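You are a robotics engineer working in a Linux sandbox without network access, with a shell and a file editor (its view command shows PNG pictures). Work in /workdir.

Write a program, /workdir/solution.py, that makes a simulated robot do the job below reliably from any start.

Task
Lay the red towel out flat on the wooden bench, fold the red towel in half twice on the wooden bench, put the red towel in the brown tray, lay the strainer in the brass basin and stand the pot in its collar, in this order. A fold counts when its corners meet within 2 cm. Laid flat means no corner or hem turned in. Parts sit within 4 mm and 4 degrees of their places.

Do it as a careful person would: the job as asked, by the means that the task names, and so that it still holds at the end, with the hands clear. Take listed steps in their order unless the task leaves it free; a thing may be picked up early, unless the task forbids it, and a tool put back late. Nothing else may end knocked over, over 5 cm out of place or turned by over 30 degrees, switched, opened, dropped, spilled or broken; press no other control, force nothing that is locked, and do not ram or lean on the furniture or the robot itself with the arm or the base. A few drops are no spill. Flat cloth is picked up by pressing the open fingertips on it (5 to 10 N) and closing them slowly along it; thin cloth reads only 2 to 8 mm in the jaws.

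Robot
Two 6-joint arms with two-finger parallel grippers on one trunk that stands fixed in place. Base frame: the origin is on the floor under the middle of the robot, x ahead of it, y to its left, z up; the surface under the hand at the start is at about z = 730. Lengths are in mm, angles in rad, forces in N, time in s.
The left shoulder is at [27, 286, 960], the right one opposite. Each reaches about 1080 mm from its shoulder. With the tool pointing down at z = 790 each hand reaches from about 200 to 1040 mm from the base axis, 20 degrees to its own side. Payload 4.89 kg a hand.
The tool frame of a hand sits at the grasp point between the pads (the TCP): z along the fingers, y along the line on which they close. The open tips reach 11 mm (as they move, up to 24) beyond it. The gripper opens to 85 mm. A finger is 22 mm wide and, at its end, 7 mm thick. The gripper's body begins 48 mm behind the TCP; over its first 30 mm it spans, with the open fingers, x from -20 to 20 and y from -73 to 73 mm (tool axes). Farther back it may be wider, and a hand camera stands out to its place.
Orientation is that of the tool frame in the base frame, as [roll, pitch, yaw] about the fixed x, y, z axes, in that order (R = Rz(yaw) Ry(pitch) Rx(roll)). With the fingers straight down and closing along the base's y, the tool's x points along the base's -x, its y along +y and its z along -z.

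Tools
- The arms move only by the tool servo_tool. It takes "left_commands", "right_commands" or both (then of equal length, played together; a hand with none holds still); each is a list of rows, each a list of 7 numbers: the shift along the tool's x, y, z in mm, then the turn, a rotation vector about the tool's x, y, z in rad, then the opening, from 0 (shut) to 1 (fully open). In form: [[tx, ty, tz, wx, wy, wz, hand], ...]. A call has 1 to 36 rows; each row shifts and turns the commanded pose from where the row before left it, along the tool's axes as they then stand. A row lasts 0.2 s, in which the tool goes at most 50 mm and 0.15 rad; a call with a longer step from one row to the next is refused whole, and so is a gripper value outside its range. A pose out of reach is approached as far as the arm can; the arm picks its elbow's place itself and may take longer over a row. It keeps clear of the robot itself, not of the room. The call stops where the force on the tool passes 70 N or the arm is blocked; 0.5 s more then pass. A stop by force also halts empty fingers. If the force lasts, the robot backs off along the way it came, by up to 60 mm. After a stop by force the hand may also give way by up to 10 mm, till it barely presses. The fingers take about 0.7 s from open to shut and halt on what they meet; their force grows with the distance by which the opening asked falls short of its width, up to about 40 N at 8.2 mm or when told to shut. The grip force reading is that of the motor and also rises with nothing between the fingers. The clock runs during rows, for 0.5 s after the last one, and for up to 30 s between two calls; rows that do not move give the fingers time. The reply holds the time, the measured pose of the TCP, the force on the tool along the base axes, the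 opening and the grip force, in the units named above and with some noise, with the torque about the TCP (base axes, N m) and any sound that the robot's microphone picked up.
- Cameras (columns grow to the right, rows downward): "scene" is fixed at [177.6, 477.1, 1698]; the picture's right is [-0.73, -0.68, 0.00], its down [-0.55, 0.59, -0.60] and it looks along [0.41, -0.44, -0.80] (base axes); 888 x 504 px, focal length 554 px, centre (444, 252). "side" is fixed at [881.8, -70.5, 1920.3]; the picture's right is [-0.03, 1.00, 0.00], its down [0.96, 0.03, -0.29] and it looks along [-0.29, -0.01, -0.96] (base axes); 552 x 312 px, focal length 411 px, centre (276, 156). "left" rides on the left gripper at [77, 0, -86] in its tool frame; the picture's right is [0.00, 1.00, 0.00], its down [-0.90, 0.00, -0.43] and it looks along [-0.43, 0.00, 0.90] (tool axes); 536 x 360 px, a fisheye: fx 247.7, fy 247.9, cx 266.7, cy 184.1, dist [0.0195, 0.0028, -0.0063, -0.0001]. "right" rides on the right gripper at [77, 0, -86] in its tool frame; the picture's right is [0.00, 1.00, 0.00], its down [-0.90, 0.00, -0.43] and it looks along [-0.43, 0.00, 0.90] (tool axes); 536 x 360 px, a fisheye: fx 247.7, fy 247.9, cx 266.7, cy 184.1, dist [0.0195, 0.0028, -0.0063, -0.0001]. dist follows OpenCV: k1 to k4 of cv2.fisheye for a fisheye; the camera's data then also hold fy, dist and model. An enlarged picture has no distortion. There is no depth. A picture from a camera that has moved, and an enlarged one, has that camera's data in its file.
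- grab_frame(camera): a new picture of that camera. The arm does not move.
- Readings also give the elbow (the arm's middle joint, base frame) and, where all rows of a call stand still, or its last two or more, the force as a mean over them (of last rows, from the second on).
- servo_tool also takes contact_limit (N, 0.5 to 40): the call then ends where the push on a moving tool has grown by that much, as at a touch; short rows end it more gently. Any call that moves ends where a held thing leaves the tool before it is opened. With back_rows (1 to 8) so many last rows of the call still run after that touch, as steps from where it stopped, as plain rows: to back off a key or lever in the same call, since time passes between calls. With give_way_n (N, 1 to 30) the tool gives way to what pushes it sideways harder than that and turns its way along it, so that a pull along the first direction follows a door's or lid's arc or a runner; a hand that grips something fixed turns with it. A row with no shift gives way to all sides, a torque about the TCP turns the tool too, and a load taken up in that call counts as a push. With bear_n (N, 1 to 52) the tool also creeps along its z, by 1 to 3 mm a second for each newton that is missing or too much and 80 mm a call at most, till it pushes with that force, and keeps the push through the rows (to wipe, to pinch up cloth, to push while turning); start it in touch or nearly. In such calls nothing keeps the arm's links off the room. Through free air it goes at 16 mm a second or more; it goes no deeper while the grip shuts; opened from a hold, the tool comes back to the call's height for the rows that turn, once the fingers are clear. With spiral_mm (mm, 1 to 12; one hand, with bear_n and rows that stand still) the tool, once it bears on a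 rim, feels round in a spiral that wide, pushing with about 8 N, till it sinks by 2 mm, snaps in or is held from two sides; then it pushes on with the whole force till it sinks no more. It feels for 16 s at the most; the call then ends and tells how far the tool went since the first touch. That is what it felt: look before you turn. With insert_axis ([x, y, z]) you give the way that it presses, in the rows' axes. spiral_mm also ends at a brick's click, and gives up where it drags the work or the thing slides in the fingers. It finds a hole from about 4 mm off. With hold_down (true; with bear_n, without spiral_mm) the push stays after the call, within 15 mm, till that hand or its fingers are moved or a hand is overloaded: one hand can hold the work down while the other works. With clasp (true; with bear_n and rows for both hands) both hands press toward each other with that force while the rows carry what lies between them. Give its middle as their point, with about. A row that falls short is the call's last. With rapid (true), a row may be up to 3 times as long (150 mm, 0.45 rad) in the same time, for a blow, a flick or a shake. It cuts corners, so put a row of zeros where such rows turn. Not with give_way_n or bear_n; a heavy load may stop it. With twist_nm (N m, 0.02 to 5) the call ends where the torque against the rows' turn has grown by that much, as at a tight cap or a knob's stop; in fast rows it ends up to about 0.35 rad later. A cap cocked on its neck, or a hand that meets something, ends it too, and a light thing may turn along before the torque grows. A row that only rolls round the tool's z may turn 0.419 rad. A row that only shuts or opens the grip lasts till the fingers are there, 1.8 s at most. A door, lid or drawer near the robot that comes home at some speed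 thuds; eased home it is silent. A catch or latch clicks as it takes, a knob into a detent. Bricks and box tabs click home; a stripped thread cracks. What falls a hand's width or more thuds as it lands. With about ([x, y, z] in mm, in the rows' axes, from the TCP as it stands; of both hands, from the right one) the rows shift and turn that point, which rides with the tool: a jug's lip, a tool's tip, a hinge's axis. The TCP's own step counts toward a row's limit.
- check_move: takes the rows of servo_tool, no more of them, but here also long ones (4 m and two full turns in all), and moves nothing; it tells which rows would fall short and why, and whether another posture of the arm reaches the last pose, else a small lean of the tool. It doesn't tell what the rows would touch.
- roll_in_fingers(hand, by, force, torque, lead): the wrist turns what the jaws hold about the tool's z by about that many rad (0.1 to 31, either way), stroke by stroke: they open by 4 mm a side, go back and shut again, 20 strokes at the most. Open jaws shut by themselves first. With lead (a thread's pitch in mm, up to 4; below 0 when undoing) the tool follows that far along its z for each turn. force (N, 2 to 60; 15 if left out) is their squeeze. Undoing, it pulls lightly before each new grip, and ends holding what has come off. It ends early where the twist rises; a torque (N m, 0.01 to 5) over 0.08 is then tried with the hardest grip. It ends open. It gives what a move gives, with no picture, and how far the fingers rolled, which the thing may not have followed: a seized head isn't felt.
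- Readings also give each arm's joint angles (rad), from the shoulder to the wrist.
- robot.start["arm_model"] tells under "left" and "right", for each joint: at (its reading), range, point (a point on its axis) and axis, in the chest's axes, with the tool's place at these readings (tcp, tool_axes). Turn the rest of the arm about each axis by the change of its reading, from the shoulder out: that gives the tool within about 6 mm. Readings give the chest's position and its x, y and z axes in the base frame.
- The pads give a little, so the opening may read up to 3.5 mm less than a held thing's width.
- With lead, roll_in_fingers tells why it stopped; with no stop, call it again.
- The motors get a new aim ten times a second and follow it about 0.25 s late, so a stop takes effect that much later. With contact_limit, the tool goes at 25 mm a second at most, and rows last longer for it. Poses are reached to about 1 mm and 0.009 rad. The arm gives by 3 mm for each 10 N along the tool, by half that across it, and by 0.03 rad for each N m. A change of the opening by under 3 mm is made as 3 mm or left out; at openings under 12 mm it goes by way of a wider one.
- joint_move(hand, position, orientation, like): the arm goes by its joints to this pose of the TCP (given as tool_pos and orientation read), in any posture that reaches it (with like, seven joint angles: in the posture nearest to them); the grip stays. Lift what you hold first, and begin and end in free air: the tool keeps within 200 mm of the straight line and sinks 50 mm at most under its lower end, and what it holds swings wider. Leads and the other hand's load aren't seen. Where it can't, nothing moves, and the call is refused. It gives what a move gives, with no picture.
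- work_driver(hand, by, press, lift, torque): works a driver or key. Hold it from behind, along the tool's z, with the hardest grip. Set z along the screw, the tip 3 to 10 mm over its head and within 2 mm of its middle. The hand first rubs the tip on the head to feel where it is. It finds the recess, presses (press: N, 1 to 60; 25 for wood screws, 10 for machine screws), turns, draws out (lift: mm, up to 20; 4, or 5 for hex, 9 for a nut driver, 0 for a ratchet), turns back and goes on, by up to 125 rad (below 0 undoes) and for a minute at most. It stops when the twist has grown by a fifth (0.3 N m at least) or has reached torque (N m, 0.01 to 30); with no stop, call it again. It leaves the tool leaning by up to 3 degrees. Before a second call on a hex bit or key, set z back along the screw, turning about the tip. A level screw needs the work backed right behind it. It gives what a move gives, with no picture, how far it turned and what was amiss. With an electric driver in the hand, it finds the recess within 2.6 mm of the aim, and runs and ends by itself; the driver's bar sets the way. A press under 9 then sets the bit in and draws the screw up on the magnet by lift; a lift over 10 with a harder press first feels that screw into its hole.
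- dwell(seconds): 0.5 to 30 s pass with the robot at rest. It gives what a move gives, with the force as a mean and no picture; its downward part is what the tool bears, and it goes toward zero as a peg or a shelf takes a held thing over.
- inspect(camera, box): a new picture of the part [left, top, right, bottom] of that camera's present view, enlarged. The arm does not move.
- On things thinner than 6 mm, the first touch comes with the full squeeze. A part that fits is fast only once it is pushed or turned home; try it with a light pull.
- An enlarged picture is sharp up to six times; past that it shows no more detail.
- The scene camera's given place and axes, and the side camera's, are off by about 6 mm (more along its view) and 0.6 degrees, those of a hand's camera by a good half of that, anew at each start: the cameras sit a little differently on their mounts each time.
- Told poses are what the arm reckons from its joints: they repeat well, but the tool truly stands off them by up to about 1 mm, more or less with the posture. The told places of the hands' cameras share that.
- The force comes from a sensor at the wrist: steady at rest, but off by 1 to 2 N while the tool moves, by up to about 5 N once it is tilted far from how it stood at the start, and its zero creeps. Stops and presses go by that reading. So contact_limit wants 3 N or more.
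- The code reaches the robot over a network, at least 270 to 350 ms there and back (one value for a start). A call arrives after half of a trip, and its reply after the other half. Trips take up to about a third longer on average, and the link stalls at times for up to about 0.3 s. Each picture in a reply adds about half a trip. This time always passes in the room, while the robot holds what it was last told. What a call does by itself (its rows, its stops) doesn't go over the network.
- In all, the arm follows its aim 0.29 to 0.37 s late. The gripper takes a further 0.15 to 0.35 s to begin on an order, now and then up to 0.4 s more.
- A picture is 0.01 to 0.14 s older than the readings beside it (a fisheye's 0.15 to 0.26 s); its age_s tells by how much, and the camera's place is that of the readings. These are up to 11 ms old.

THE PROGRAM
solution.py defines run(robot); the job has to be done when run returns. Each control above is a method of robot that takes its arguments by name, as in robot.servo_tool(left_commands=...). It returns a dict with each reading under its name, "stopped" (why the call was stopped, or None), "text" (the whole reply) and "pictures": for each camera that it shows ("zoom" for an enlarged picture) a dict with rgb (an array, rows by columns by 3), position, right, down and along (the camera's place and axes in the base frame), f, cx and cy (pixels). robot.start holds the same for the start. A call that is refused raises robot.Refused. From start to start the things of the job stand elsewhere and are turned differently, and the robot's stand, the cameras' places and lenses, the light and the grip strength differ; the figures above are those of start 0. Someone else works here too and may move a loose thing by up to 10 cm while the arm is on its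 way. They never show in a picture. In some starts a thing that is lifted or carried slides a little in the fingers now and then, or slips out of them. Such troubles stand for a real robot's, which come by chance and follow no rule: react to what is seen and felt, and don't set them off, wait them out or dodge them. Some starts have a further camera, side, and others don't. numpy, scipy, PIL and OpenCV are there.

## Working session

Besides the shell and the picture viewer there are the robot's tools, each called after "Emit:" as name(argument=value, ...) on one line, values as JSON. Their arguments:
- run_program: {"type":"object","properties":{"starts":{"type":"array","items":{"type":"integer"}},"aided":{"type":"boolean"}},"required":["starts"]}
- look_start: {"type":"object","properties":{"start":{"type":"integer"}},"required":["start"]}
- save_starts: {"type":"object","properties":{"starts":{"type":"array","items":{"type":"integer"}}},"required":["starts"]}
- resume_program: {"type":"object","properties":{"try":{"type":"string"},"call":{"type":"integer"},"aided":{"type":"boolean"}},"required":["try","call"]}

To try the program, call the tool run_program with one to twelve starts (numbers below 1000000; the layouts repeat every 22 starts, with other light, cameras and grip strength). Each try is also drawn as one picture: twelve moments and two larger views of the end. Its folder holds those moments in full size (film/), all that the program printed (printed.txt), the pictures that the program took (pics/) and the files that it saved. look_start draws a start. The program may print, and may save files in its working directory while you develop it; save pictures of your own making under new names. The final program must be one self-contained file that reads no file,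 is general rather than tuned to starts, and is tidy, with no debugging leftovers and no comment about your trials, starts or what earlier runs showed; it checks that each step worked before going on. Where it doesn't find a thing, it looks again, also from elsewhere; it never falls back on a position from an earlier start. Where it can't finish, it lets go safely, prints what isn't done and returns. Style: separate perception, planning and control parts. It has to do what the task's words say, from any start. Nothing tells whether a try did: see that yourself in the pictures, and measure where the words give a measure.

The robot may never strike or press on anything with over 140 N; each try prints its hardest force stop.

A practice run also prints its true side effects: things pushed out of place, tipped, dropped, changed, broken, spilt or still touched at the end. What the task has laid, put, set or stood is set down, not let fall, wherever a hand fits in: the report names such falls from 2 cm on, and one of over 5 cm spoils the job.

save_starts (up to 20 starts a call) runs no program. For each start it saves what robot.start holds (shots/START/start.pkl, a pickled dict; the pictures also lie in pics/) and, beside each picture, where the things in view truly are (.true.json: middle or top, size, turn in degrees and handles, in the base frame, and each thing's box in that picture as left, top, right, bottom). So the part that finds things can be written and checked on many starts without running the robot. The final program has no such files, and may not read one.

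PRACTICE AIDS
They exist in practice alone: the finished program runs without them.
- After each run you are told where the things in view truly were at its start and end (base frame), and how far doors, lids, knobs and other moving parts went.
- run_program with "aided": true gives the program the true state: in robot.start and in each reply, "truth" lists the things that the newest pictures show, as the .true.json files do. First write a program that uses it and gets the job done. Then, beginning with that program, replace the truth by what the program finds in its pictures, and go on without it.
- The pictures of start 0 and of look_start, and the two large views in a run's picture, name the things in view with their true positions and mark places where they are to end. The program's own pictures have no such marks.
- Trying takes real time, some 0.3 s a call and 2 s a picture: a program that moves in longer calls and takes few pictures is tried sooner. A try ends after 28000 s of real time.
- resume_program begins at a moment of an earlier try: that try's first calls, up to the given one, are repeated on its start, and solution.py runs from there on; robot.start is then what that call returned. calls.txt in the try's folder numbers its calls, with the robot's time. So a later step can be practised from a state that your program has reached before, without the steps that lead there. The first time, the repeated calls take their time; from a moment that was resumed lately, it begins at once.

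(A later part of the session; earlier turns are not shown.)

View /workdir/dev/m.png

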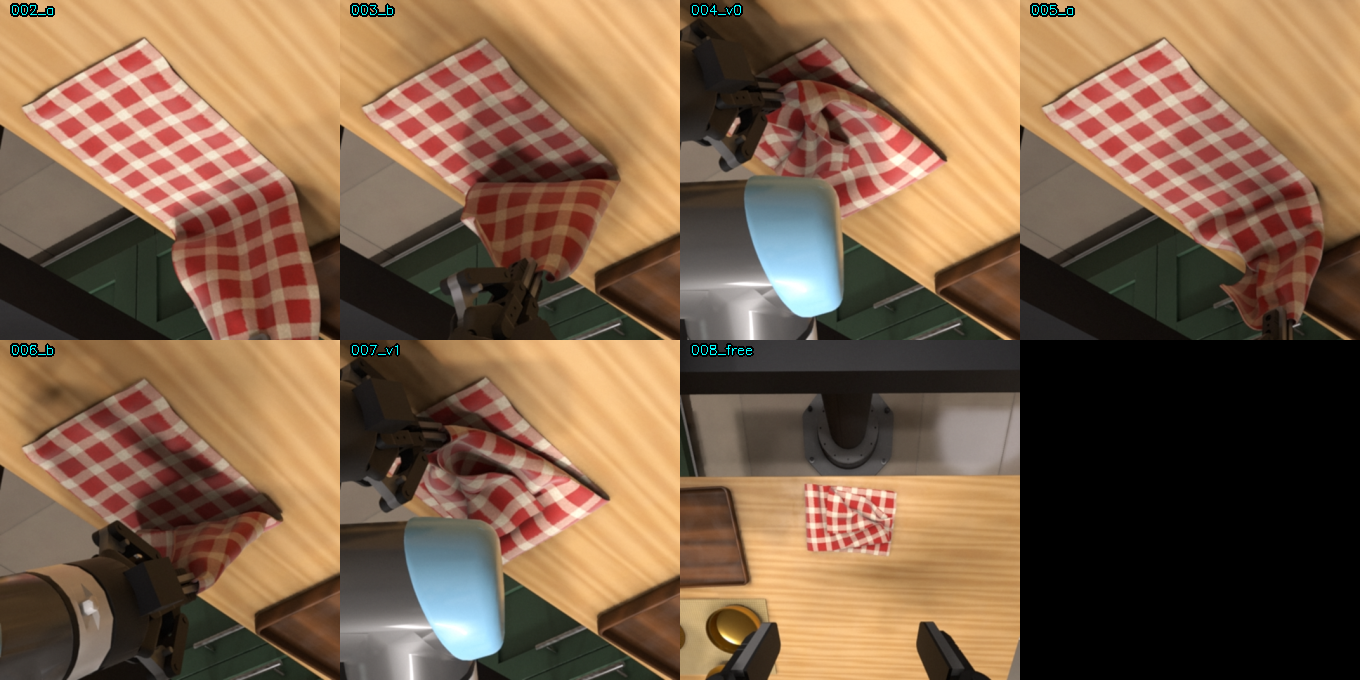

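```bash
cd /workdir && wc -l src/*.py && cat src/10_geometry.py src/20_maps.py src/21_bench.py
```

```text
  118 src/10_geometry.py
  105 src/20_maps.py
   68 src/21_bench.py
  237 src/22_towel.py
  168 src/24_brass.py
   86 src/30_reach.py
  318 src/32_cloth.py
   85 src/34_stack.py
   98 src/40_control.py
   32 src/42_eyes.py
   51 src/44_scene.py
  215 src/50_towel.py
  155 src/60_brass.py
   19 src/70_run.py
 1755 total
"""Lay the towel flat, fold it twice, put it in the tray, then stack the basin, strainer and pot.

The parts, in order: geometry, perception, planning, control, the job.
Lengths are in mm and angles in rad; a height named h is counted from the bench top.
"""
from dataclasses import dataclass, replace
from functools import partial
from itertools import combinations, permutations, product

import cv2
import numpy as np
from scipy import ndimage, optimize
from scipy.spatial.transform import Rotation

BENCH_Z = 730.0
BENCH_SIZE = np.array([820.0, 1220.0])
LONG, SHORT = 400.0, 300.0

HANDS = ('left', 'right')
SIDE = {'left': 1, 'right': -1}
OTHER = {'left': 'right', 'right': 'left'}
FULL_GAP = 85.0
CAMERA_IN_TOOL = np.array([77.0, 0.0, -86.0])
TOOL_DOWN = np.diag([-1.0, 1.0, -1.0])


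class Trouble(Exception):
    """A step did not go as planned."""


# ---------------------------------------------------------------------------
# Geometry
# ---------------------------------------------------------------------------

def unit(v):
    v = np.asarray(v, float)
    return v / np.maximum(np.linalg.norm(v, axis=-1, keepdims=True), 1e-9)


def dist(a, b):
    return float(np.linalg.norm(np.subtract(a, b)))


def perp(v):
    return np.array([-v[1], v[0]])


def heading(v):
    return float(np.arctan2(v[1], v[0]))


def direction(angle):
    return np.stack([np.cos(angle), np.sin(angle)], -1)


def wrap(angle, period=2 * np.pi):
    return (angle + period / 2) % period - period / 2


def facing(v, toward):
    """v or its opposite, whichever agrees with toward."""
    return v if v @ toward >= 0 else -v


def swing(lean):
    """The rotation that swings a hanging axis toward the level vector lean, by its length."""
    return Rotation.from_rotvec([lean[1], -lean[0], 0]).as_matrix()


def tip_length(gap):
    """How far the fingertips reach beyond the tool's centre point at this opening."""
    return float(np.interp(gap, [20, 30, 40, 50, 60, 70, 85], [24, 23.2, 22.3, 20.8, 18.7, 16.1, 10.8]))


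@dataclass(frozen=True)
class Pose:
    """A hand, placed by the point between its fingertips. At yaw 0 it closes along y."""
    xy: np.ndarray
    h: float
    yaw: float = 0.0
    lean: tuple = (0.0, 0.0)
    gap: float = FULL_GAP
    squeeze: bool = False

    def but(self, **changes):
        return replace(self, **changes)

    def vector(self):
        return np.array([*self.xy, self.h, self.yaw, *self.lean, self.gap], float)

    def toward(self, goal, share):
        v = self.vector() + share * (goal.vector() - self.vector())
        return Pose(v[:2], v[2], v[3], v[4:6], v[6], goal.squeeze)

    def axes(self):
        return swing(self.lean) @ Rotation.from_euler('z', self.yaw).as_matrix() @ TOOL_DOWN

    def with_axes(self, axes):
        lean = unit(axes[:2, 2]) * np.arccos(np.clip(-axes[2, 2], -1, 1))
        yaw = heading((swing(-lean) @ axes @ TOOL_DOWN)[:2, 0])
        return self.but(yaw=self.yaw + wrap(yaw - self.yaw), lean=lean)

    def tipped(self, lean):
        return self.with_axes(swing(lean) @ self.axes())

    def shifted(self, by):
        return self.but(xy=self.xy + by[:2], h=self.h + by[2])

    def backed(self, by):
        return self.shifted(-by * self.axes()[:, 2])

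    def tcp(self):
        return np.array([*self.xy, BENCH_Z + self.h]) - tip_length(self.gap) * self.axes()[:, 2]

    def camera(self):
        return self.tcp() + self.axes() @ CAMERA_IN_TOOL


# ---------------------------------------------------------------------------
# Perception: pictures and maps
# ---------------------------------------------------------------------------

def project(picture, points):
    """Column and row of base-frame points in a picture."""
    ray = np.asarray(points, float) - picture['position']
    x, y, z = (ray @ picture[axis] for axis in ('right', 'down', 'along'))
    if picture.get('model') == 'fisheye':
        radius = np.hypot(x, y) + 1e-9
        angle = np.arctan2(radius, z)
        scale = angle * np.polyval([*picture['dist'][::-1], 1], np.minimum(angle, 1.5) ** 2) / radius
    else:
        scale = 1 / np.maximum(z, 1e-3)
    return np.stack([picture['cx'] + picture['f'] * scale * x,
                     picture['cy'] + picture.get('fy', picture['f']) * scale * y], -1)


def remounted(picture, mount):
    """The picture with its camera shifted and turned, both in the camera's own axes."""
    axes = np.array([picture['right'], picture['down'], picture['along']]).T
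    right, down, along = (axes @ Rotation.from_rotvec(mount[3:]).as_matrix()).T
    return dict(picture, position=picture['position'] + axes @ mount[:3], right=right, down=down, along=along)


def clear_of_fingers(picture, pose):
    """The pixels of a hand camera's picture that its own gripper does not hide."""
    clear = np.ones(picture['rgb'].shape[:2], np.uint8)
    pad, tip = pose.gap / 2, tip_length(pose.gap)
    for box in (((-14, pad - 3, tip + 3), (14, pad + 11, tip - 22)),
                ((-16, pad - 3, tip - 16), (16, pad + 20, tip - 45)),
                ((-23, pad - 9, tip - 38), (23, pad + 36, -45)),
                ((-23, 0, -45), (23, 75, -60))):
        points = np.stack(np.meshgrid(*np.linspace(*box, 4).T), -1).reshape(-1, 3)
        for side in (1, -1):
            pixels = project(picture, pose.tcp() + points * [1, side, 1] @ pose.axes().T)
            cv2.fillConvexPoly(clear, cv2.convexHull(np.clip(pixels, -2e4, 2e4).astype(np.int32)), 0)
    return clear


def sees(picture, pixels):
    clear = picture.get('clear', np.ones(picture['rgb'].shape[:2], np.uint8))
    return ndimage.map_coordinates(clear, np.moveaxis(pixels[..., ::-1], -1, 0), order=0) > 0


def circle(xy, radius, h=0.0, count=16):
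    return at_height(xy + radius * direction(np.linspace(0, 2 * np.pi, count, endpoint=False)), h)


def at_height(xy, h):
    xy = np.asarray(xy, float)
    return np.concatenate([xy, np.full_like(xy[..., :1], BENCH_Z + h)], -1)


def colour_layers(rgb, blur=1.0):
    """Brightness, redness and yellowness as logarithms, so that the light only shifts them."""
    log = np.log(cv2.GaussianBlur(rgb.astype(np.float32), (0, 0), blur) + 4)
    return log[..., 1], log[..., 0] - log[..., 1], log[..., 1] - log[..., 2]


class Map:
    """A picture redrawn as a level plane at height h: rows run along x, columns along y."""

    def __init__(self, picture, low, high, res=1.0, h=2.0):
        self.low, self.res, self.h, self.eye = np.array(low, float), res, h, np.array(picture['position'])
        self.xy = np.stack(np.meshgrid(*(np.arange(a, b, res) for a, b in zip(low, high)), indexing='ij'), -1)
        pixel = project(picture, at_height(self.xy, h)).astype(np.float32)
        self.seen = sees(picture, pixel)
        self.rgb = cv2.remap(picture['rgb'], pixel, None, cv2.INTER_LINEAR, borderMode=cv2.BORDER_REPLICATE)
        self.light, self.red, self.yellow = colour_layers(self.rgb)

    def place(self, cell):
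        return self.low + np.asarray(cell, float) * self.res

    def raised(self, xy, h):
        """Where a point of the map truly is if it lies at this height."""
        return xy + (self.eye[:2] - xy) * (h - self.h) / (self.eye[2] - BENCH_Z - self.h)

    def sample(self, layer, xy):
        cell = np.moveaxis((np.asarray(xy) - self.low) / self.res, -1, 0)
        return ndimage.map_coordinates(layer, cell, order=1, mode='nearest')

    def morph(self, mask, operation, radius):
        size = 2 * int(round(radius / self.res)) + 1
        disc = cv2.getStructuringElement(cv2.MORPH_ELLIPSE, (size, size))
        return cv2.morphologyEx(mask.astype(np.uint8), operation, disc) > 0

    def blur(self, layer, radius):
        return cv2.GaussianBlur(layer.astype(np.float32), (0, 0), radius / self.res)

    def wood(self):
        """Brightness, redness and yellowness of the bench top, which fills most of the map."""
        bare = self.seen & (self.yellow > np.percentile(self.yellow[self.seen], 75) - 0.1)
        return [np.median(layer[bare]) for layer in (self.light, self.red, self.yellow)]

    def best_match(self, mask, clearance):
        """How well, up to 1, and where a shape fits the mask. clearance tells how far points are outside it."""
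        steps = np.arange(-200, 201, self.res)
        outside = clearance(np.stack(np.meshgrid(steps, steps, indexing='ij'), -1))
        body, rim, round_it = outside < 0, abs(outside + 6) < 6, abs(outside - 7) < 6
        kernel = 0.25 * body / body.sum() + 0.25 * rim / rim.sum() - 0.5 * round_it / round_it.sum()
        score = cv2.filter2D((2 * mask.astype(np.float32) - 1) * self.seen, -1, kernel, borderType=cv2.BORDER_CONSTANT)
        return score.max(), self.place(np.unravel_index(np.argmax(score), score.shape))


# ---------------------------------------------------------------------------
# Perception: the bench and the tray
# ---------------------------------------------------------------------------

@dataclass
class Bench:
    low: np.ndarray
    high: np.ndarray


def find_bench(picture):
    """The bench by its near left corner: wood within it, floor beyond. None if that is not in view."""
    view = Map(picture, picture['position'][:2] - 400, picture['position'][:2] + 400, res=4.0, h=0.0)
    warmth = view.red + view.yellow + 0.3 * view.light
    levels = np.percentile(warmth[view.seen], [15, 90])
    wood = np.sign(warmth - levels.mean()) * view.seen
    within = np.cumsum(np.cumsum(wood[::-1], 0)[::-1], 1)
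    cell = np.unravel_index(np.argmax(within), within.shape)
    if 2 * within[cell] - wood.sum() < 0.6 * view.seen.sum() or not 5 < min(cell) <= max(cell) < len(wood) - 5:
        return None
    low = view.place(cell) + [10, -10 - BENCH_SIZE[1]]
    return Bench(low, low + BENCH_SIZE)


@dataclass
class Tray:
    xy: np.ndarray
    yaw: float
    SIZE = np.array([222.0, 282.0])
    RIM, FLOOR = 22.0, 5.0

    def axes(self):
        return direction(self.yaw + np.array([0, np.pi / 2]))

    def place(self, local):
        return self.xy + np.asarray(local) @ self.axes()

    def local(self, xy):
        return (xy - self.xy) @ self.axes().T

    def clearance(self, xy):
        """How far these points are outside the tray."""
        return (abs(self.local(xy)) - self.SIZE / 2).max(-1)

    def outline(self, margin):
        corners = (self.SIZE / 2 + margin) * [[-1, -1], [-1, 1], [1, 1], [1, -1]]
        return self.place(np.vstack([np.linspace(corners[k - 1], corners[k], 50)[4:-4] for k in range(4)]))


def find_tray(picture, bench):
    """The tray as a dark oblong, then exactly by the edge of its still darker rim."""
    view = Map(picture, bench.low - 30, bench.high, res=2.0, h=Tray.RIM)
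    light, _, yellow = view.wood()
    dark = (light - view.light) + 3 * (yellow - view.yellow) > 0.9
    matches = {yaw: view.best_match(dark, Tray(np.zeros(2), yaw).clearance) for yaw in np.arange(-0.8, 0.8, 0.02)}
    yaw = max(matches, key=lambda yaw: matches[yaw][0])
    score, xy = matches[yaw]
    if score < 0.5:
        return None

    def edge(state):
        inner, outer = (view.sample(view.light, Tray(state[:2], state[2]).outline(margin)) for margin in (-3, 3))
        return np.mean(inner - outer)

    best = optimize.brute(edge, np.c_[[*xy, yaw]] + np.outer([12, 12, 0.05], [-1, 1]), Ns=11)
    return Tray(best[:2], best[2])
```

```bash
cd /workdir && cat src/22_towel.py src/30_reach.py
```

```text
# ---------------------------------------------------------------------------
# Perception: the towel
# ---------------------------------------------------------------------------

def towel_mask(view, bench, tray):
    """The red checks and the pale stripes round them, or None where there are none."""
    light, red, yellow = view.wood()
    checks = view.morph(view.seen & (view.red > red + 0.42) & (view.yellow < yellow - 0.17), cv2.MORPH_OPEN, 2)
    stripes = view.morph(checks, cv2.MORPH_CLOSE, 12) & ~checks
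    if checks.sum() * view.res ** 2 < 1000 or not stripes.any():
        return None
    unlike_wood = yellow - view.yellow + 0.3 * np.maximum(view.red - red - 0.1, 0)
    mask = (unlike_wood > 0.6 * np.median(unlike_wood[stripes])) & view.seen
    # Glare on the bench and the tray's floor are pale too, but less pink, and the floor is darker than the cloth by it.
    glow, pink = view.light + view.red - light - red, view.red - view.yellow - red + yellow
    cloth_glow = view.blur(glow * checks, 12) / (view.blur(checks, 12) + 1e-6)
    by_pink = view.morph(view.morph(pink > 0.18, cv2.MORPH_CLOSE, 8), cv2.MORPH_DILATE, 3)
    off_wood = (tray.clearance(view.xy) < 5) | (view.xy[..., 0] < bench.low[0] + 8)
    mask &= np.where(off_wood, (glow > cloth_glow - 0.14) | (pink > 0.33), (glow > -1.2) & by_pink)
    mask = checks | (mask & view.morph(checks, cv2.MORPH_DILATE, 24))
    mask = view.morph(view.morph(mask, cv2.MORPH_OPEN, 1), cv2.MORPH_CLOSE, 3)
    labels, count = ndimage.label(view.morph(ndimage.binary_fill_holes(mask), cv2.MORPH_OPEN, 2))
    return labels == 1 + np.argmax(ndimage.sum(checks, labels, range(1, count + 1)))


@dataclass(eq=False)
class Tip:
    """A point of the outline that juts out. hems: how well each of its sides follows the weave."""
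    index: int
    xy: np.ndarray
    sides: np.ndarray
    hems: np.ndarray

    @property
    def inward(self):
        return unit(self.sides.sum(0))

    @property
    def angle(self):
        return float(np.arccos(np.clip(self.sides[0] @ self.sides[1], -1, 1)))

    @property
    def cornerness(self):
        return float(self.hems.mean() * np.exp(-((self.angle - np.pi / 2) / 0.45) ** 2))


class Towel:
    """The towel as seen from above. The outline has a point for each mm."""

    def __init__(self, view, mask):
        self.view, self.mask = view, mask
        self.share = mask.sum() * view.res ** 2 / (LONG * SHORT)
        self.middle = view.xy[mask].mean(0)
        self.whole = not (mask & ~ndimage.binary_erosion(view.seen, iterations=3, border_value=1)).any()
        rings = cv2.findContours(mask.astype(np.uint8), cv2.RETR_EXTERNAL, cv2.CHAIN_APPROX_NONE)[0]
        ring = ndimage.gaussian_filter1d(view.place(max(rings, key=len)[:, 0, ::-1]), 1.5, axis=0, mode='wrap')
        ring = np.vstack([ring, ring[:1]])
        run = np.r_[0, np.cumsum(np.linalg.norm(np.diff(ring, axis=0), axis=1))]
        self.outline = np.stack([np.interp(np.arange(0, run[-1]), run, axis) for axis in ring.T], 1)
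        along_x, along_y = np.gradient(view.red)
        slope = (along_x + 1j * along_y) * view.morph(mask, cv2.MORPH_ERODE, 3)
        self.contrast = np.abs(slope) ** 2
        self.weave = self.contrast * np.exp(4j * np.angle(slope))
        self.tips = self.find_tips()

    def follows_weave(self, points, way):
        """1 where the checks at these points run along way or across it, -1 where on the bias."""
        weave = self.view.sample(self.weave, points).sum() / (self.view.sample(self.contrast, points).sum() + 1e-9)
        return float((weave * np.exp(-4j * heading(way))).real)

    def axes(self):
        """The two ways in which the checks run, the one nearer to x first."""
        return direction(np.angle(self.weave.sum()) / 4 + np.array([0, np.pi / 2]))

    def size(self):
        return np.ptp(np.percentile(self.outline @ self.axes().T, [4, 96], axis=0), axis=0)

    def diagonals(self):
        """The ways out to the corners of an oblong outline, by [low or high end] of each of the axes."""
        return unit(np.array(list(product((-1, 1), repeat=2))) @ self.axes()).reshape(2, 2, 2)

    def corners(self):
        reach = self.diagonals() @ self.outline.T
        weights = np.exp(2 * (reach - reach.max(-1, keepdims=True)))
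        return weights @ self.outline / weights.sum(-1, keepdims=True)

    def ends(self, xy, way):
        """Where the line through xy along way enters the outline, and where it leaves it."""
        near = self.outline[abs((self.outline - xy) @ perp(way)) < 25]
        beyond = (near - self.middle) @ way > 0
        if min(beyond.sum(), (~beyond).sum()) < 30:
            raise Trouble('the towel does not lie where it was laid')
        return [xy + way * np.median((side - xy) @ way) for side in (near[~beyond], near[beyond])]

    def find_tips(self):
        ring = self.outline @ [1, 1j]
        bend = np.mean([np.angle((np.roll(ring, -k) - ring) * np.conj(ring - np.roll(ring, k))) for k in (12, 28)], 0)
        tips = []
        for index in np.flatnonzero((bend == ndimage.maximum_filter1d(bend, 41, mode='wrap')) & (bend > 0.5)):
            sides, hems = [], []
            for sign in (-1, 1):
                points = self.outline[(index + sign * np.arange(5, 40)) % len(ring)]
                way = unit(points[-8:].mean(0) - points[:8].mean(0))
                sides.append(way)
                hems.append(self.follows_weave(points[:, None] + np.outer(np.arange(4, 18), sign * perp(way)), way))
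            tips.append(Tip(index, self.outline[index], np.array(sides), np.array(hems)))
        return tips


class Checks:
    """The grid of checks that fits the towel's upper face; it may bend like a polynomial of this degree."""
    PITCH = 33.5

    def __init__(self, towel, degree):
        self.towel, view = towel, towel.view
        self.xy, self.red, body, self.inner = (layer[::3, ::3] for layer in (
            view.xy, view.red, *(view.morph(towel.mask, cv2.MORPH_ERODE, rim) for rim in (3, 1 + 7 * degree))))
        self.counts, self.strength = map(np.array, zip(*(self.count(way, degree) for way in towel.axes())))
        redness = np.cos(2 * np.pi * self.counts).min(0)
        checks, stripes = body & (redness > 0.45), body & (redness < -0.45)
        is_red = self.red > (np.median(self.red[checks]) + np.percentile(self.red[stripes], 70)) / 2
        self.sure, self.amiss = checks | stripes, (checks & ~is_red) | (stripes & is_red)

    def count(self, way, degree):
        """The running number of checks along way, and how strongly the picture shows them."""
        inner, turn = self.inner, 2j * np.pi
        red = (self.red - self.red[inner].mean()) * inner
        x, y = np.moveaxis((self.xy - self.towel.middle) / 200, -1, 0)
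        warps = np.stack([x ** i * y ** j for i in range(degree + 1) for j in range(degree + 1 - i)][1:], -1)
        count = self.xy @ way / self.PITCH
        wave = ndimage.gaussian_filter(red * np.exp(-turn * count), 5) * inner
        steps = np.concatenate([(np.roll(wave, 1, axis) * wave.conj())[inner] for axis in (0, 1)])
        terms = np.concatenate([(np.roll(warps, 1, axis) - warps)[inner] for axis in (0, 1)])
        fit = np.linalg.lstsq(terms * abs(steps)[:, None], np.angle(steps) * abs(steps), rcond=None)[0]
        count += warps @ fit / (2 * np.pi)
        wave = red * np.exp(-turn * count)
        ripple = np.angle(ndimage.gaussian_filter(wave, 7) / wave.sum()) if degree > 1 else 0
        return count + (np.angle(wave.sum()) + ripple) / (2 * np.pi), abs(wave.sum()) / abs(red).sum()

    def at(self, xy):
        view = self.towel.view
        return np.array([view.sample(counts, view.low + (xy - view.low) / 3) for counts in self.counts])

    def disorder(self, xy=(0, 0), radius=np.inf):
        """The share of the face, within radius of xy, that breaks the grid: another layer shows there."""
        near = np.linalg.norm(self.xy - xy, axis=-1) < radius
        return self.amiss[near].sum() / (self.sure[near].sum() + 1)


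@dataclass
class Flap:
    """A place of the outline beyond which depth mm of cloth are missing: turned in, over or under."""
    xy: np.ndarray
    outward: np.ndarray
    depth: float


class Sheet:
    """A towel that lies mostly open. Counting its checks tells which part of the cloth each outline point is."""
    CHECKS = np.array([8.82, 12.32])
    HEM_PHASE = np.array([0.28, 0.19])
    SIZE = CHECKS * Checks.PITCH
    CORNERS = SIZE * [[0, 0], [0, 1], [1, 1], [1, 0]]

    def __init__(self, towel):
        self.towel, self.checks = towel, Checks(towel, 3)
        counts = self.checks.at(towel.outline)
        short_first = np.argsort(np.ptp(counts, axis=1))
        self.axes = towel.axes()[short_first]
        self.cloth = Checks.PITCH * np.stack(list(map(self.from_hem, counts[short_first], self.CHECKS, self.HEM_PHASE)), 1)
        self.regular = self.checks.strength.min() > 0.33 and all(np.ptp(self.cloth, axis=0) < self.SIZE + 35)
        self.flaps = self.find_flaps()
        self.missing = sum(flap.depth for flap in self.flaps)
        self.worst = max((flap.depth for flap in self.flaps), default=0.0)

    @staticmethod
    def from_hem(counts, total, phase):
        """The counts from the place where the first hem must be, whichever way round the pattern lies."""
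        hems = (np.floor(counts.min()) + np.arange(-5, 4)[:, None] + [phase, -(phase + total) % 1]).reshape(-1, 1)
        beyond = np.maximum(hems - counts, counts - hems - total)
        on_hem = np.maximum((abs(beyond) < 0.07).sum(1) - 60, 0)
        off_centre = abs(hems[:, 0] + total / 2 - counts.mean())
        return counts - hems[np.argmax(on_hem - (beyond > 0.12).sum(1) - off_centre)]

    def flap_at(self, place):
        """The cloth that is missing between the outline and this place on the towel's rim."""
        nearest = np.argmin(np.linalg.norm(self.cloth - place, axis=1))
        depth = -cv2.pointPolygonTest(self.cloth.astype(np.float32), tuple(map(float, place)), True)
        normal = np.trunc(2.001 * (place / self.SIZE - 0.5))
        outward = unit(max(depth, 0) * unit(place - self.cloth[nearest]) + 6 * normal)
        rounding = np.interp(np.linalg.norm(self.CORNERS - place, axis=1).min(), [0, 25], [5, 0])
        return Flap(self.towel.outline[nearest], outward @ self.axes, depth - rounding)

    def find_flaps(self):
        rim = np.vstack([np.linspace(self.CORNERS[k - 1], self.CORNERS[k], 30, endpoint=False) for k in range(4)])
        flaps = []
        for flap in sorted(map(self.flap_at, rim), key=lambda flap: -flap.depth):
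            if flap.depth > 7.5 and all(dist(flap.xy, other.xy) > max(45, other.depth) for other in flaps):
                flaps.append(flap)
        return flaps

    def flaps_on_top(self):
        """Those that may lie on top: at the far hem, by which it was held, only those that break the grid of checks."""
        return [flap for flap in self.flaps
                if flap.outward[0] < 0.3 or self.checks.disorder(flap.xy, flap.depth + 12) > 0.06]


def read_sheet(towel):
    sheet = Sheet(towel) if towel.share > 0.72 else None
    return sheet if sheet and sheet.regular else None


def middle_line(towel, axis):
    """The two ends of the line that has as many checks before it as behind it, along this axis of the towel."""
    counts = Checks(towel, 2).at(towel.outline)
    counts -= np.percentile(counts, [10, 90], axis=1).mean(0)[:, None]
    return towel.outline[[np.argmin(abs(counts[axis]) + (side * counts[1 - axis] < 0)) for side in (-1, 1)]]


def is_folded(towel, times):
    """Whether the towel has the size that so many folds give it, and one even layer on top."""
    excess = np.sort(towel.size()) - [SHORT / 2, LONG / times]
    return all(abs(excess - 5) < 22) and towel.share * 2 ** times > 0.85 and Checks(towel, 1).disorder() < 0.04 * times


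def corner_heights(from_left, from_right, parallax):
    """How high the corners stand, by two views in which each mm of height shifts them by parallax along y."""
    shift = (from_right.corners() - from_left.corners())[..., 1]
    return (shift - shift.min()) / parallax


def find_towel(picture, bench, tray, res=1.0):
    view = Map(picture, bench.low - [45, 0], bench.high - 3, res)
    mask = towel_mask(view, bench, tray) if view.seen.any() else None
    return None if mask is None else Towel(view, mask)


# ---------------------------------------------------------------------------
# Planning: reach
# ---------------------------------------------------------------------------

def arm_base(hand):
    return np.array([60.0, 420.0 * SIDE[hand], 960.0])


def wrist_frame(hand, pose):
    """The wrist as seen from the arm's base, the way the arm points, and the wrist's middle axis."""
    along = pose.axes()[:, 2]
    wrist = pose.tcp() - 242 * along - arm_base(hand)
    out = direction(heading(wrist) + SIDE[hand] * np.arcsin(min(1.0, 134 / np.hypot(*wrist[:2]))))
    return wrist, out, unit(np.cross(along, [*perp(out), 0]))


def wrist_place(hand, pose):
    """How far out and how far up from the shoulder the forearm must end for this pose."""
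    wrist, out, middle_axis = wrist_frame(hand, pose)
    end = wrist - 100 * middle_axis
    return end[:2] @ out, end[2]


def wrist_roll(hand, pose):
    """The angle of the arm's last joint."""
    _, out, middle_axis = wrist_frame(hand, pose)
    x, y, _ = middle_axis @ pose.axes()
    rough = pose.yaw - heading(out)
    return rough + wrap(np.arctan2(-y, -x) - rough)


def stretch(hand, pose):
    return float(np.hypot(*wrist_place(hand, pose)))


def overreach(hand, pose):
    """1 where the pose is too far for the arm, -1 where it is too near, else 0."""
    return int(stretch(hand, pose) > 805) - int(wrist_place(hand, pose)[0] < 170)


def too_far(hand, xy):
    """By how many mm the upright hand falls short of this place on the bench."""
    return max(0.0, stretch(hand, Pose(xy, 0.0)) - 790)


def meets_shelf(pose, bench):
    """Whether the wrist would be as high and as far back as the shelf over the bench."""
    wrist = pose.tcp() - 242 * pose.axes()[:, 2]
    return bench is not None and wrist[2] > BENCH_Z + 610 and wrist[0] > bench.low[0] + 485


def within_reach(hand, pose, bench):
    """The same fingertip place, with the hand leant as little as brings it into reach."""
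    out = unit(pose.xy - arm_base(hand)[:2])
    for _ in range(25):
        excess = int(meets_shelf(pose, bench)) or overreach(hand, pose)
        if not excess:
            break
        pose = pose.tipped(0.05 * excess * out)
    roll = wrist_roll(hand, pose)
    return pose.but(yaw=pose.yaw + np.clip(roll, -2.9, 2.9) - roll)


def easy_yaw(hand, xy):
    """The yaw at which the wrist's last joint is in the middle of its range."""
    out = xy - arm_base(hand)[:2]
    return heading(out) + SIDE[hand] * 134 / np.linalg.norm(out)


def yaw_for(closing, near=0.0):
    """The yaw nearest to near at which the fingers close along this line."""
    return near + wrap(heading(closing) - np.pi / 2 - near, np.pi)


def untwisted(hand, poses):
    """The poses of one grip, all turned by the same half turns, so that the last joint has most room."""
    choices = [[pose.but(yaw=pose.yaw + turns * np.pi) for pose in poses] for turns in range(-2, 3)]
    return min(choices, key=lambda choice: max(abs(wrist_roll(hand, pose)) for pose in choice))


def eye_pose(xy, height, yaw=0.0, slant=0.0, lean=-0.12):
    """A pose whose camera is this high and sees xy that far ahead of straight down, past the fingers."""
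    pose = Pose(np.zeros(2), 0.0, yaw, lean * direction(yaw))
    return pose.shifted(at_height(xy - height * np.tan(slant) * direction(yaw), height) - pose.camera())
```

```bash
cd /workdir && cat src/32_cloth.py
```

```text
# ---------------------------------------------------------------------------
# Planning: the towel
# ---------------------------------------------------------------------------

TRAIL = 0.6
DIAGONAL = 425.0
ROOM = 55.0
STEPS = 40


@dataclass
class Leg:
    """A straight move of one or both hands, in rows of at most step mm, and no fewer than rows."""
    goals: dict
    step: float = 44.0
    rows: int = 1


def alter(poses, **changes):
    return {hand: pose.but(**changes) for hand, pose in poses.items()}


@dataclass(frozen=True)
class Pinch:
    """One finger stands on the cloth, bite mm inward of xy; the other sweeps the edge up to it.
    A small bite stands a corner up between the fingers; a large one doubles it over and creases it."""
    xy: np.ndarray
    inward: np.ndarray
    bite: float = 24.0
    yaw: float = 0.0

    def turned(self, near):
        return replace(self, yaw=yaw_for(self.inward, near))

    def open(self, h):
        gap = self.bite + 15
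        return Pose(self.xy + self.inward * (self.bite - gap / 2), h, self.yaw, gap=gap)

    def shut(self, h):
        return Pose(self.xy + self.inward * self.bite, h, self.yaw, gap=0.0)


def letting_go(poses):
    """Open the hands a little, without a leaning one's lower finger going down, and draw them back."""
    poses = {hand: pose.but(gap=24.0, h=pose.h + 10 * abs(pose.axes()[2, 1])) for hand, pose in poses.items()}
    return [Leg(poses, rows=3), Leg({hand: pose.backed(70) for hand, pose in poses.items()})]


def work_spot(bench, tray, parts):
    """Where both hands reach the open towel, well to the left of everything else."""
    taken = max(tray.xy[1] + tray.SIZE[1] / 2, *(part.xy[1] + part.radius + 55 for part in parts))
    return np.array([max(bench.low[0] + 230, 580), min(max(taken + 295, 40), bench.high[1] - 240)])


def too_far_for_both(ends):
    return min(too_far('left', a.xy) + too_far('right', b.xy) for a, b in permutations(ends))


def best_hem(towel, tips):
    """The two tips most likely to be the ends of one hem, a long one if possible, or None."""
    ends = far_ends(tips)
    axis = ends[1].xy - ends[0].xy
    scores = {}
    for tip, other in permutations(tips, 2):
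        a, b = tip.xy, other.xy
        if not 250 < dist(a, b) < 435 or too_far_for_both((tip, other)):
            continue
        band = np.linspace(a, b, 100)[:, None] + np.outer(np.arange(-25, 26, 2), perp(unit(b - a)))
        weave = towel.follows_weave(band, b - a)
        aside = abs((a - b) @ perp(unit(axis)))
        beside_diagonal = (np.linalg.norm(axis) > DIAGONAL and other in ends and aside > 125
                           and min(dist(a, end.xy) for end in ends) > 200)
        if beside_diagonal or (tip.cornerness > 0.35 and weave > 0.3):
            scores[tip, other] = (tip.cornerness + 0.7 * other.cornerness + 0.5 * weave + 0.5 * beside_diagonal
                                  - abs(dist(a, b) - LONG) / 300)
    return max(scores, key=scores.get, default=None)


def far_ends(tips):
    return max(combinations(tips, 2), key=lambda pair: dist(pair[0].xy, pair[1].xy))


def fetching(towel, scene):
    """A pinch on the towel's face, as far as can be from the tray's rim and from the brass parts."""
    places = towel.view.xy[towel.view.morph(towel.mask, cv2.MORPH_ERODE, 15)]
    room = np.min([abs(scene.tray.clearance(places)), *(part.clearance(places) for part in scene.parts.values())], 0)
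    return Pinch(places[np.argmax(np.minimum(room, 70) - places[:, 0] / 100)] - [12, 0], direction(0.0), 42.0).turned(-0.5)


def trail_path(hand, spot):
    """Hang the towel from one hand and draw it out along the bench; its tail is then a corner."""
    way = np.array([0.0, SIDE[hand]])
    top = Pose(spot - 300 * way, 520, 0.0, -way, 0.0)
    return [Leg({hand: top}), Leg({hand: top}, rows=2),
            Leg({hand: top.but(xy=spot - 200 * way, h=440)}, step=30),
            Leg({hand: top.but(xy=spot + 245 * way, h=12, lean=-TRAIL * way)}, step=35)]


class Spread:
    """Hang the towel between both hands before the bench, and draw it up over the edge, which wipes it smooth."""

    def __init__(self, pinches, spot, middle):
        self.spot = spot
        turned_over = perp(unit(2 * middle - pinches[0].xy - pinches[1].xy))

        def cost(pair):
            left, right = (pinch.xy for pinch in pair)
            return (right - left) @ (0.2 * turned_over + [0, 1]) + 20 * (too_far('left', left) + too_far('right', right))

        given = dict(zip(HANDS, min(permutations(pinches), key=cost)))
        turn = wrap(np.pi / 2 - heading(given['left'].xy - given['right'].xy))
        self.pinches, self.hanging, self.landing = {}, {}, {}
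        for hand, pinch in given.items():
            link = unit(given[OTHER[hand]].xy - pinch.xy)
            twist = turn + wrap(heading(facing(perp(link), pinch.inward)) - heading(pinch.inward))
            slant = -SIDE[hand] * np.clip(np.arcsin(pinch.inward @ link), 0, 1.0)
            yaw, xy = yaw_for(pinch.inward), spot + [120, 170 * SIDE[hand]]
            taking, self.hanging[hand], self.landing[hand] = untwisted(hand, [
                Pose(pinch.xy, 0.0, yaw), Pose(xy - [350, 0], 330, yaw + twist, (0.0, 0.8 * slant), 0.0),
                Pose(xy, 0.0, yaw + twist - slant, -TRAIL * direction(-slant), 0.0)])
            self.pinches[hand] = replace(pinch, yaw=taking.yaw)

    def both(self, poses, x, h, span):
        return {hand: pose.but(xy=np.array([x, self.spot[1] + SIDE[hand] * span / 2]), h=h) for hand, pose in poses.items()}

    def raised(self):
        span = dist(*(pinch.shut(0).xy for pinch in self.pinches.values()))
        return Leg(self.both(self.hanging, self.spot[0] - 60, 340, max(span - 30, 200)))

    def stretched(self):
        return Leg(self.both(self.hanging, self.spot[0] - 60, 340, 525), step=4)

    def laying(self, span, edge):
        drop = np.clip(LONG * SHORT / (span + 55) - 30, 260, 385)
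        end = max(self.spot[0] + drop / 2 - 15, edge + drop + 50)

        def at(x, h, lean):
            return self.both({hand: pose.tipped((-lean, 0.0)) for hand, pose in self.hanging.items()}, x, h, span)

        return [Leg(at(self.spot[0] - 100, drop + 30, 0.0)), Leg(at(edge - 45, drop + 30, 0.3), step=35),
                Leg(at(edge - 45, drop + 30, 0.3), rows=2), Leg(at(edge - 45, 75, 0.3)), Leg(at(edge + 40, 35, TRAIL), step=20),
                Leg(at(end - 30, 28, TRAIL), step=30), Leg(self.both(self.landing, end, 10, span), step=20)]


@dataclass
class Stroke:
    """One finger stands on the cloth; the other slides outward and back as the hand opens to these gaps.
    rise is the slope by which it goes more lightly."""
    stand: np.ndarray
    outward: np.ndarray
    gaps: np.ndarray
    rise: float = 0.0

    def ends(self):
        return self.stand + np.outer([0, max(self.gaps)], self.outward)

    def legs(self, hand):
        yaw = yaw_for(self.outward, easy_yaw(hand, self.stand))

        def at(gap, h):
            half = gap / 2 + 7
            lean = max(0.35 / half + half / 4000, self.rise)
            return {hand: Pose(self.stand + self.outward * gap / 2, h + half * lean, yaw, self.outward * lean, gap)}

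        return [Leg(at(0, 45), rows=4), Leg(at(0, 12)), Leg(at(0, -1), step=6), *(Leg(at(gap, -1)) for gap in self.gaps),
                Leg(at(self.gaps[-1], -1)), Leg(at(self.gaps[-1], 45))]


def sweeping(stand, outward, rise=0.0):
    """The stroke that sweeps out a flap that lies on top."""
    return Stroke(stand, outward, np.linspace(14, 76, 10), rise)


def uncurling(corner, outward):
    """The stroke that presses down a corner that stands up, bends it the other way and lays it out again."""
    return Stroke(corner - 49 * outward, outward, np.r_[14:47:6, 46, 46, 40:3:-6, 4, 4, 14:71:8])


def hem_to_turn(sheet, scene):
    """Pinches at the ends of the hem by which an open towel is best laid down anew."""
    corners = list(map(sheet.flap_at, sheet.CORNERS))

    def cost(k):
        ends = corners[k - 1], corners[k]
        hindered = too_far_for_both(ends) + sum(max(0, ROOM - scene.clearance(end.xy)) for end in ends)
        return sum(3 * max(end.depth, 10) + end.xy[0] / 100 for end in ends) + 45 * (k % 2 == 0) + 20 * hindered

    best = min(range(4), key=cost)
    return [Pinch(end.xy, unit(unit(np.sign(sheet.axes @ (sheet.towel.middle - end.xy)) @ sheet.axes) - 0.3 * end.outward))
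            for end in (corners[best - 1], corners[best])]


@dataclass(frozen=True)
class Ridge:
    """Both fingers draw the cloth in alike, so that it rises to a ridge at xy."""
    xy: np.ndarray
    yaw: float

    def open(self, h):
        return Pose(self.xy, h, self.yaw, gap=38.0)

    def shut(self, h):
        return Pose(self.xy, h, self.yaw, gap=0.0)


class FirstFold:
    """Lift the towel by the ends of its long middle line, let the halves hang together before the bench and draw
    them up over its edge. The strip's right end stays on the tray's corner, where a finger can get under it."""
    ALONG = direction(np.pi / 2 - 0.06)
    WAY = -perp(ALONG)

    def __init__(self, towel, bench, tray):
        right, left = middle_line(towel, 0)
        along = unit(left - right)
        self.pinches = {hand: Ridge(xy - 18 * SIDE[hand] * along, yaw_for(perp(along), -0.5 * SIDE[hand]))
                        for hand, xy in zip(HANDS, (left, right))}
        on_tray = tray.place([4, 122])
        self.ends = {'right': on_tray, 'left': on_tray + (dist(left, right) - 36) * self.ALONG}
        self.middle = on_tray + 180 * self.ALONG - 55 * self.WAY
        self.edge = on_tray[0] - bench.low[0]

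    def before_end(self, by, h, lean=TRAIL):
        return {hand: Pose(self.ends[hand] - by * self.WAY, h + (hand == 'right') * Tray.RIM,
                           yaw_for(self.WAY, pinch.yaw), -lean * self.WAY, 0.0) for hand, pinch in self.pinches.items()}

    def before_edge(self, h, lean):
        x = self.ends['right'][0] - self.edge - 30
        return {hand: pose.but(xy=np.array([x, pose.xy[1]]), h=h) for hand, pose in self.before_end(0, 0, lean).items()}

    def legs(self):
        return [Leg({hand: pinch.shut(175) for hand, pinch in self.pinches.items()}, step=20),
                Leg(self.before_edge(180, 0.3), step=25), Leg(self.before_edge(180, 0.3), rows=3),
                Leg(self.before_edge(75, 0.3), step=25)]

    def laid(self):
        return [Leg(self.before_end(self.edge - 40, 35), step=15), Leg(self.before_end(20, 20), step=18),
                Leg(self.before_end(0, 12), step=10)]


class RimGrip:
    """A hand that leans out of the tray toward its left rim, at x along it, to take flat what overhangs there."""
    LEAN = 0.95

    def __init__(self, tray, x):
        self.tray, self.x = tray, x
        self.held = self.jaws(131, 28, 0.0)

    def jaws(self, y, h, gap=36.0, lean=LEAN):
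        """The hand, placed by the tip of its lower pad."""
        xy = self.tray.place([self.x, y + gap / 2 * np.cos(lean)])
        return Pose(xy, h + gap / 2 * np.sin(lean), self.tray.yaw, lean * self.tray.axes()[1], gap)

    def ready(self, hand):
        return Leg({hand: self.jaws(75, Tray.FLOOR + 6.5)}, step=8)

    def taking(self, hand):
        return [Leg({hand: self.jaws(121, Tray.FLOOR + 6.5)}, step=10), Leg({hand: self.jaws(128, 21)}, step=5),
                Leg({hand: self.held}, rows=6), Leg({hand: self.held}, rows=2)]


class SecondFold:
    """Take the strip's raised end flat between the fingers, by its corners, and lay these on the other two."""

    def __init__(self, strip, tray):
        self.grip, (across, along) = RimGrip(tray, -79), strip.axes()
        self.held, self.way = self.grip.held, unit(along - 0.013 * across)
        right, left = strip.ends(self.held.xy + 20 * across, along)
        right = strip.view.raised(right, Tray.RIM)
        self.possible = 88 < tray.local(right)[1] < 122 and 5 < (strip.middle - self.held.xy) @ across < 55
        travel = (left + right - 2 * self.held.xy) @ self.way
        self.end = Pose(self.held.xy + travel * self.way, 22, yaw_for(self.way), -RimGrip.LEAN * self.way, 0.0)
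        self.middle = strip.middle + 100 * self.way
        self.hand = min(HANDS, key=lambda hand: max(stretch(hand, pose) for pose in (self.held, self.end)))

    def taking(self):
        return [Leg({self.hand: self.grip.jaws(70, 100)}), Leg({self.hand: self.grip.jaws(75, 24)}, step=30),
                self.grip.ready(self.hand), *self.grip.taking(self.hand)]

    def turning(self):
        """An arc that ends to one side of the goal; the last bit then draws the upper half out smooth."""
        aside, legs = self.end.but(xy=self.end.xy - 30 * perp(self.way) - 3 * self.way), []
        for share in np.linspace(0.05, 1, 20):
            pose = self.held.toward(aside, 0.3 - 0.3 * np.cos(np.pi * share) + 0.4 * share)
            lean = RimGrip.LEAN * np.clip(1.6 - 3.2 * share, -1, 1) * self.way
            legs.append(Leg({self.hand: pose.but(h=pose.h + 135 * np.sin(np.pi * share), lean=lean)}))
        return [*legs, Leg({self.hand: self.end}, step=8)]


class Stowing:
    """A pinch on the spine holds the upper plies alone. So the left fingertips keep the plies together while the
    spine is brought onto the rim; there all of it is taken flat and drawn into the tray."""
    LEAN = 0.7

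    def __init__(self, packet, tray):
        across, way = packet.axes()
        spine, tail = packet.ends(packet.middle - 5 * across, way)
        self.pinch, self.grip = Pinch(spine, way, 34.0).turned(0.0), RimGrip(tray, -5)
        self.raised = self.pinch.shut(14).but(lean=self.LEAN * way)
        self.pressing = Pose(tail - 42 * way, 4.0, self.pinch.yaw, -self.LEAN * way, 0.0)

    def behind(self, y):
        """The left hand on the tail, when the pinched place is at this y of the tray."""
        return {'left': self.grip.jaws(y + dist(self.raised.xy, self.pressing.xy) - 4, self.pressing.h, 0.0, -self.LEAN)}

    def onto_rim(self):
        jaws = self.grip.jaws
        return [Leg({'right': self.raised, 'left': self.pressing.backed(120)}),
                Leg({'left': self.pressing.but(h=30)}, step=30), Leg({'left': self.pressing}, step=6),
                *(Leg({'right': jaws(y, h, 0.0), **self.behind(y)}, step) for y, h, step in ((215, 42, 15), (120, 42, 15), (110, 32, 8))),
                Leg({'right': jaws(110, 32)}, rows=5), Leg({'right': jaws(85, 24)}, step=5), self.grip.ready('right'),
                Leg(self.behind(150), step=6), *self.grip.taking('right'),
                Leg(alter(self.behind(150), h=60))]

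    def into_tray(self):
        return [Leg({'right': self.grip.jaws(y, h, 0.0, lean)}, step)
                for y, h, lean, step in ((80, 36, RimGrip.LEAN, 15), (-10, 36, 0.6, 15), (-70, 36, 0.4, 15), (-88, 15, 0.4, 10))]
```

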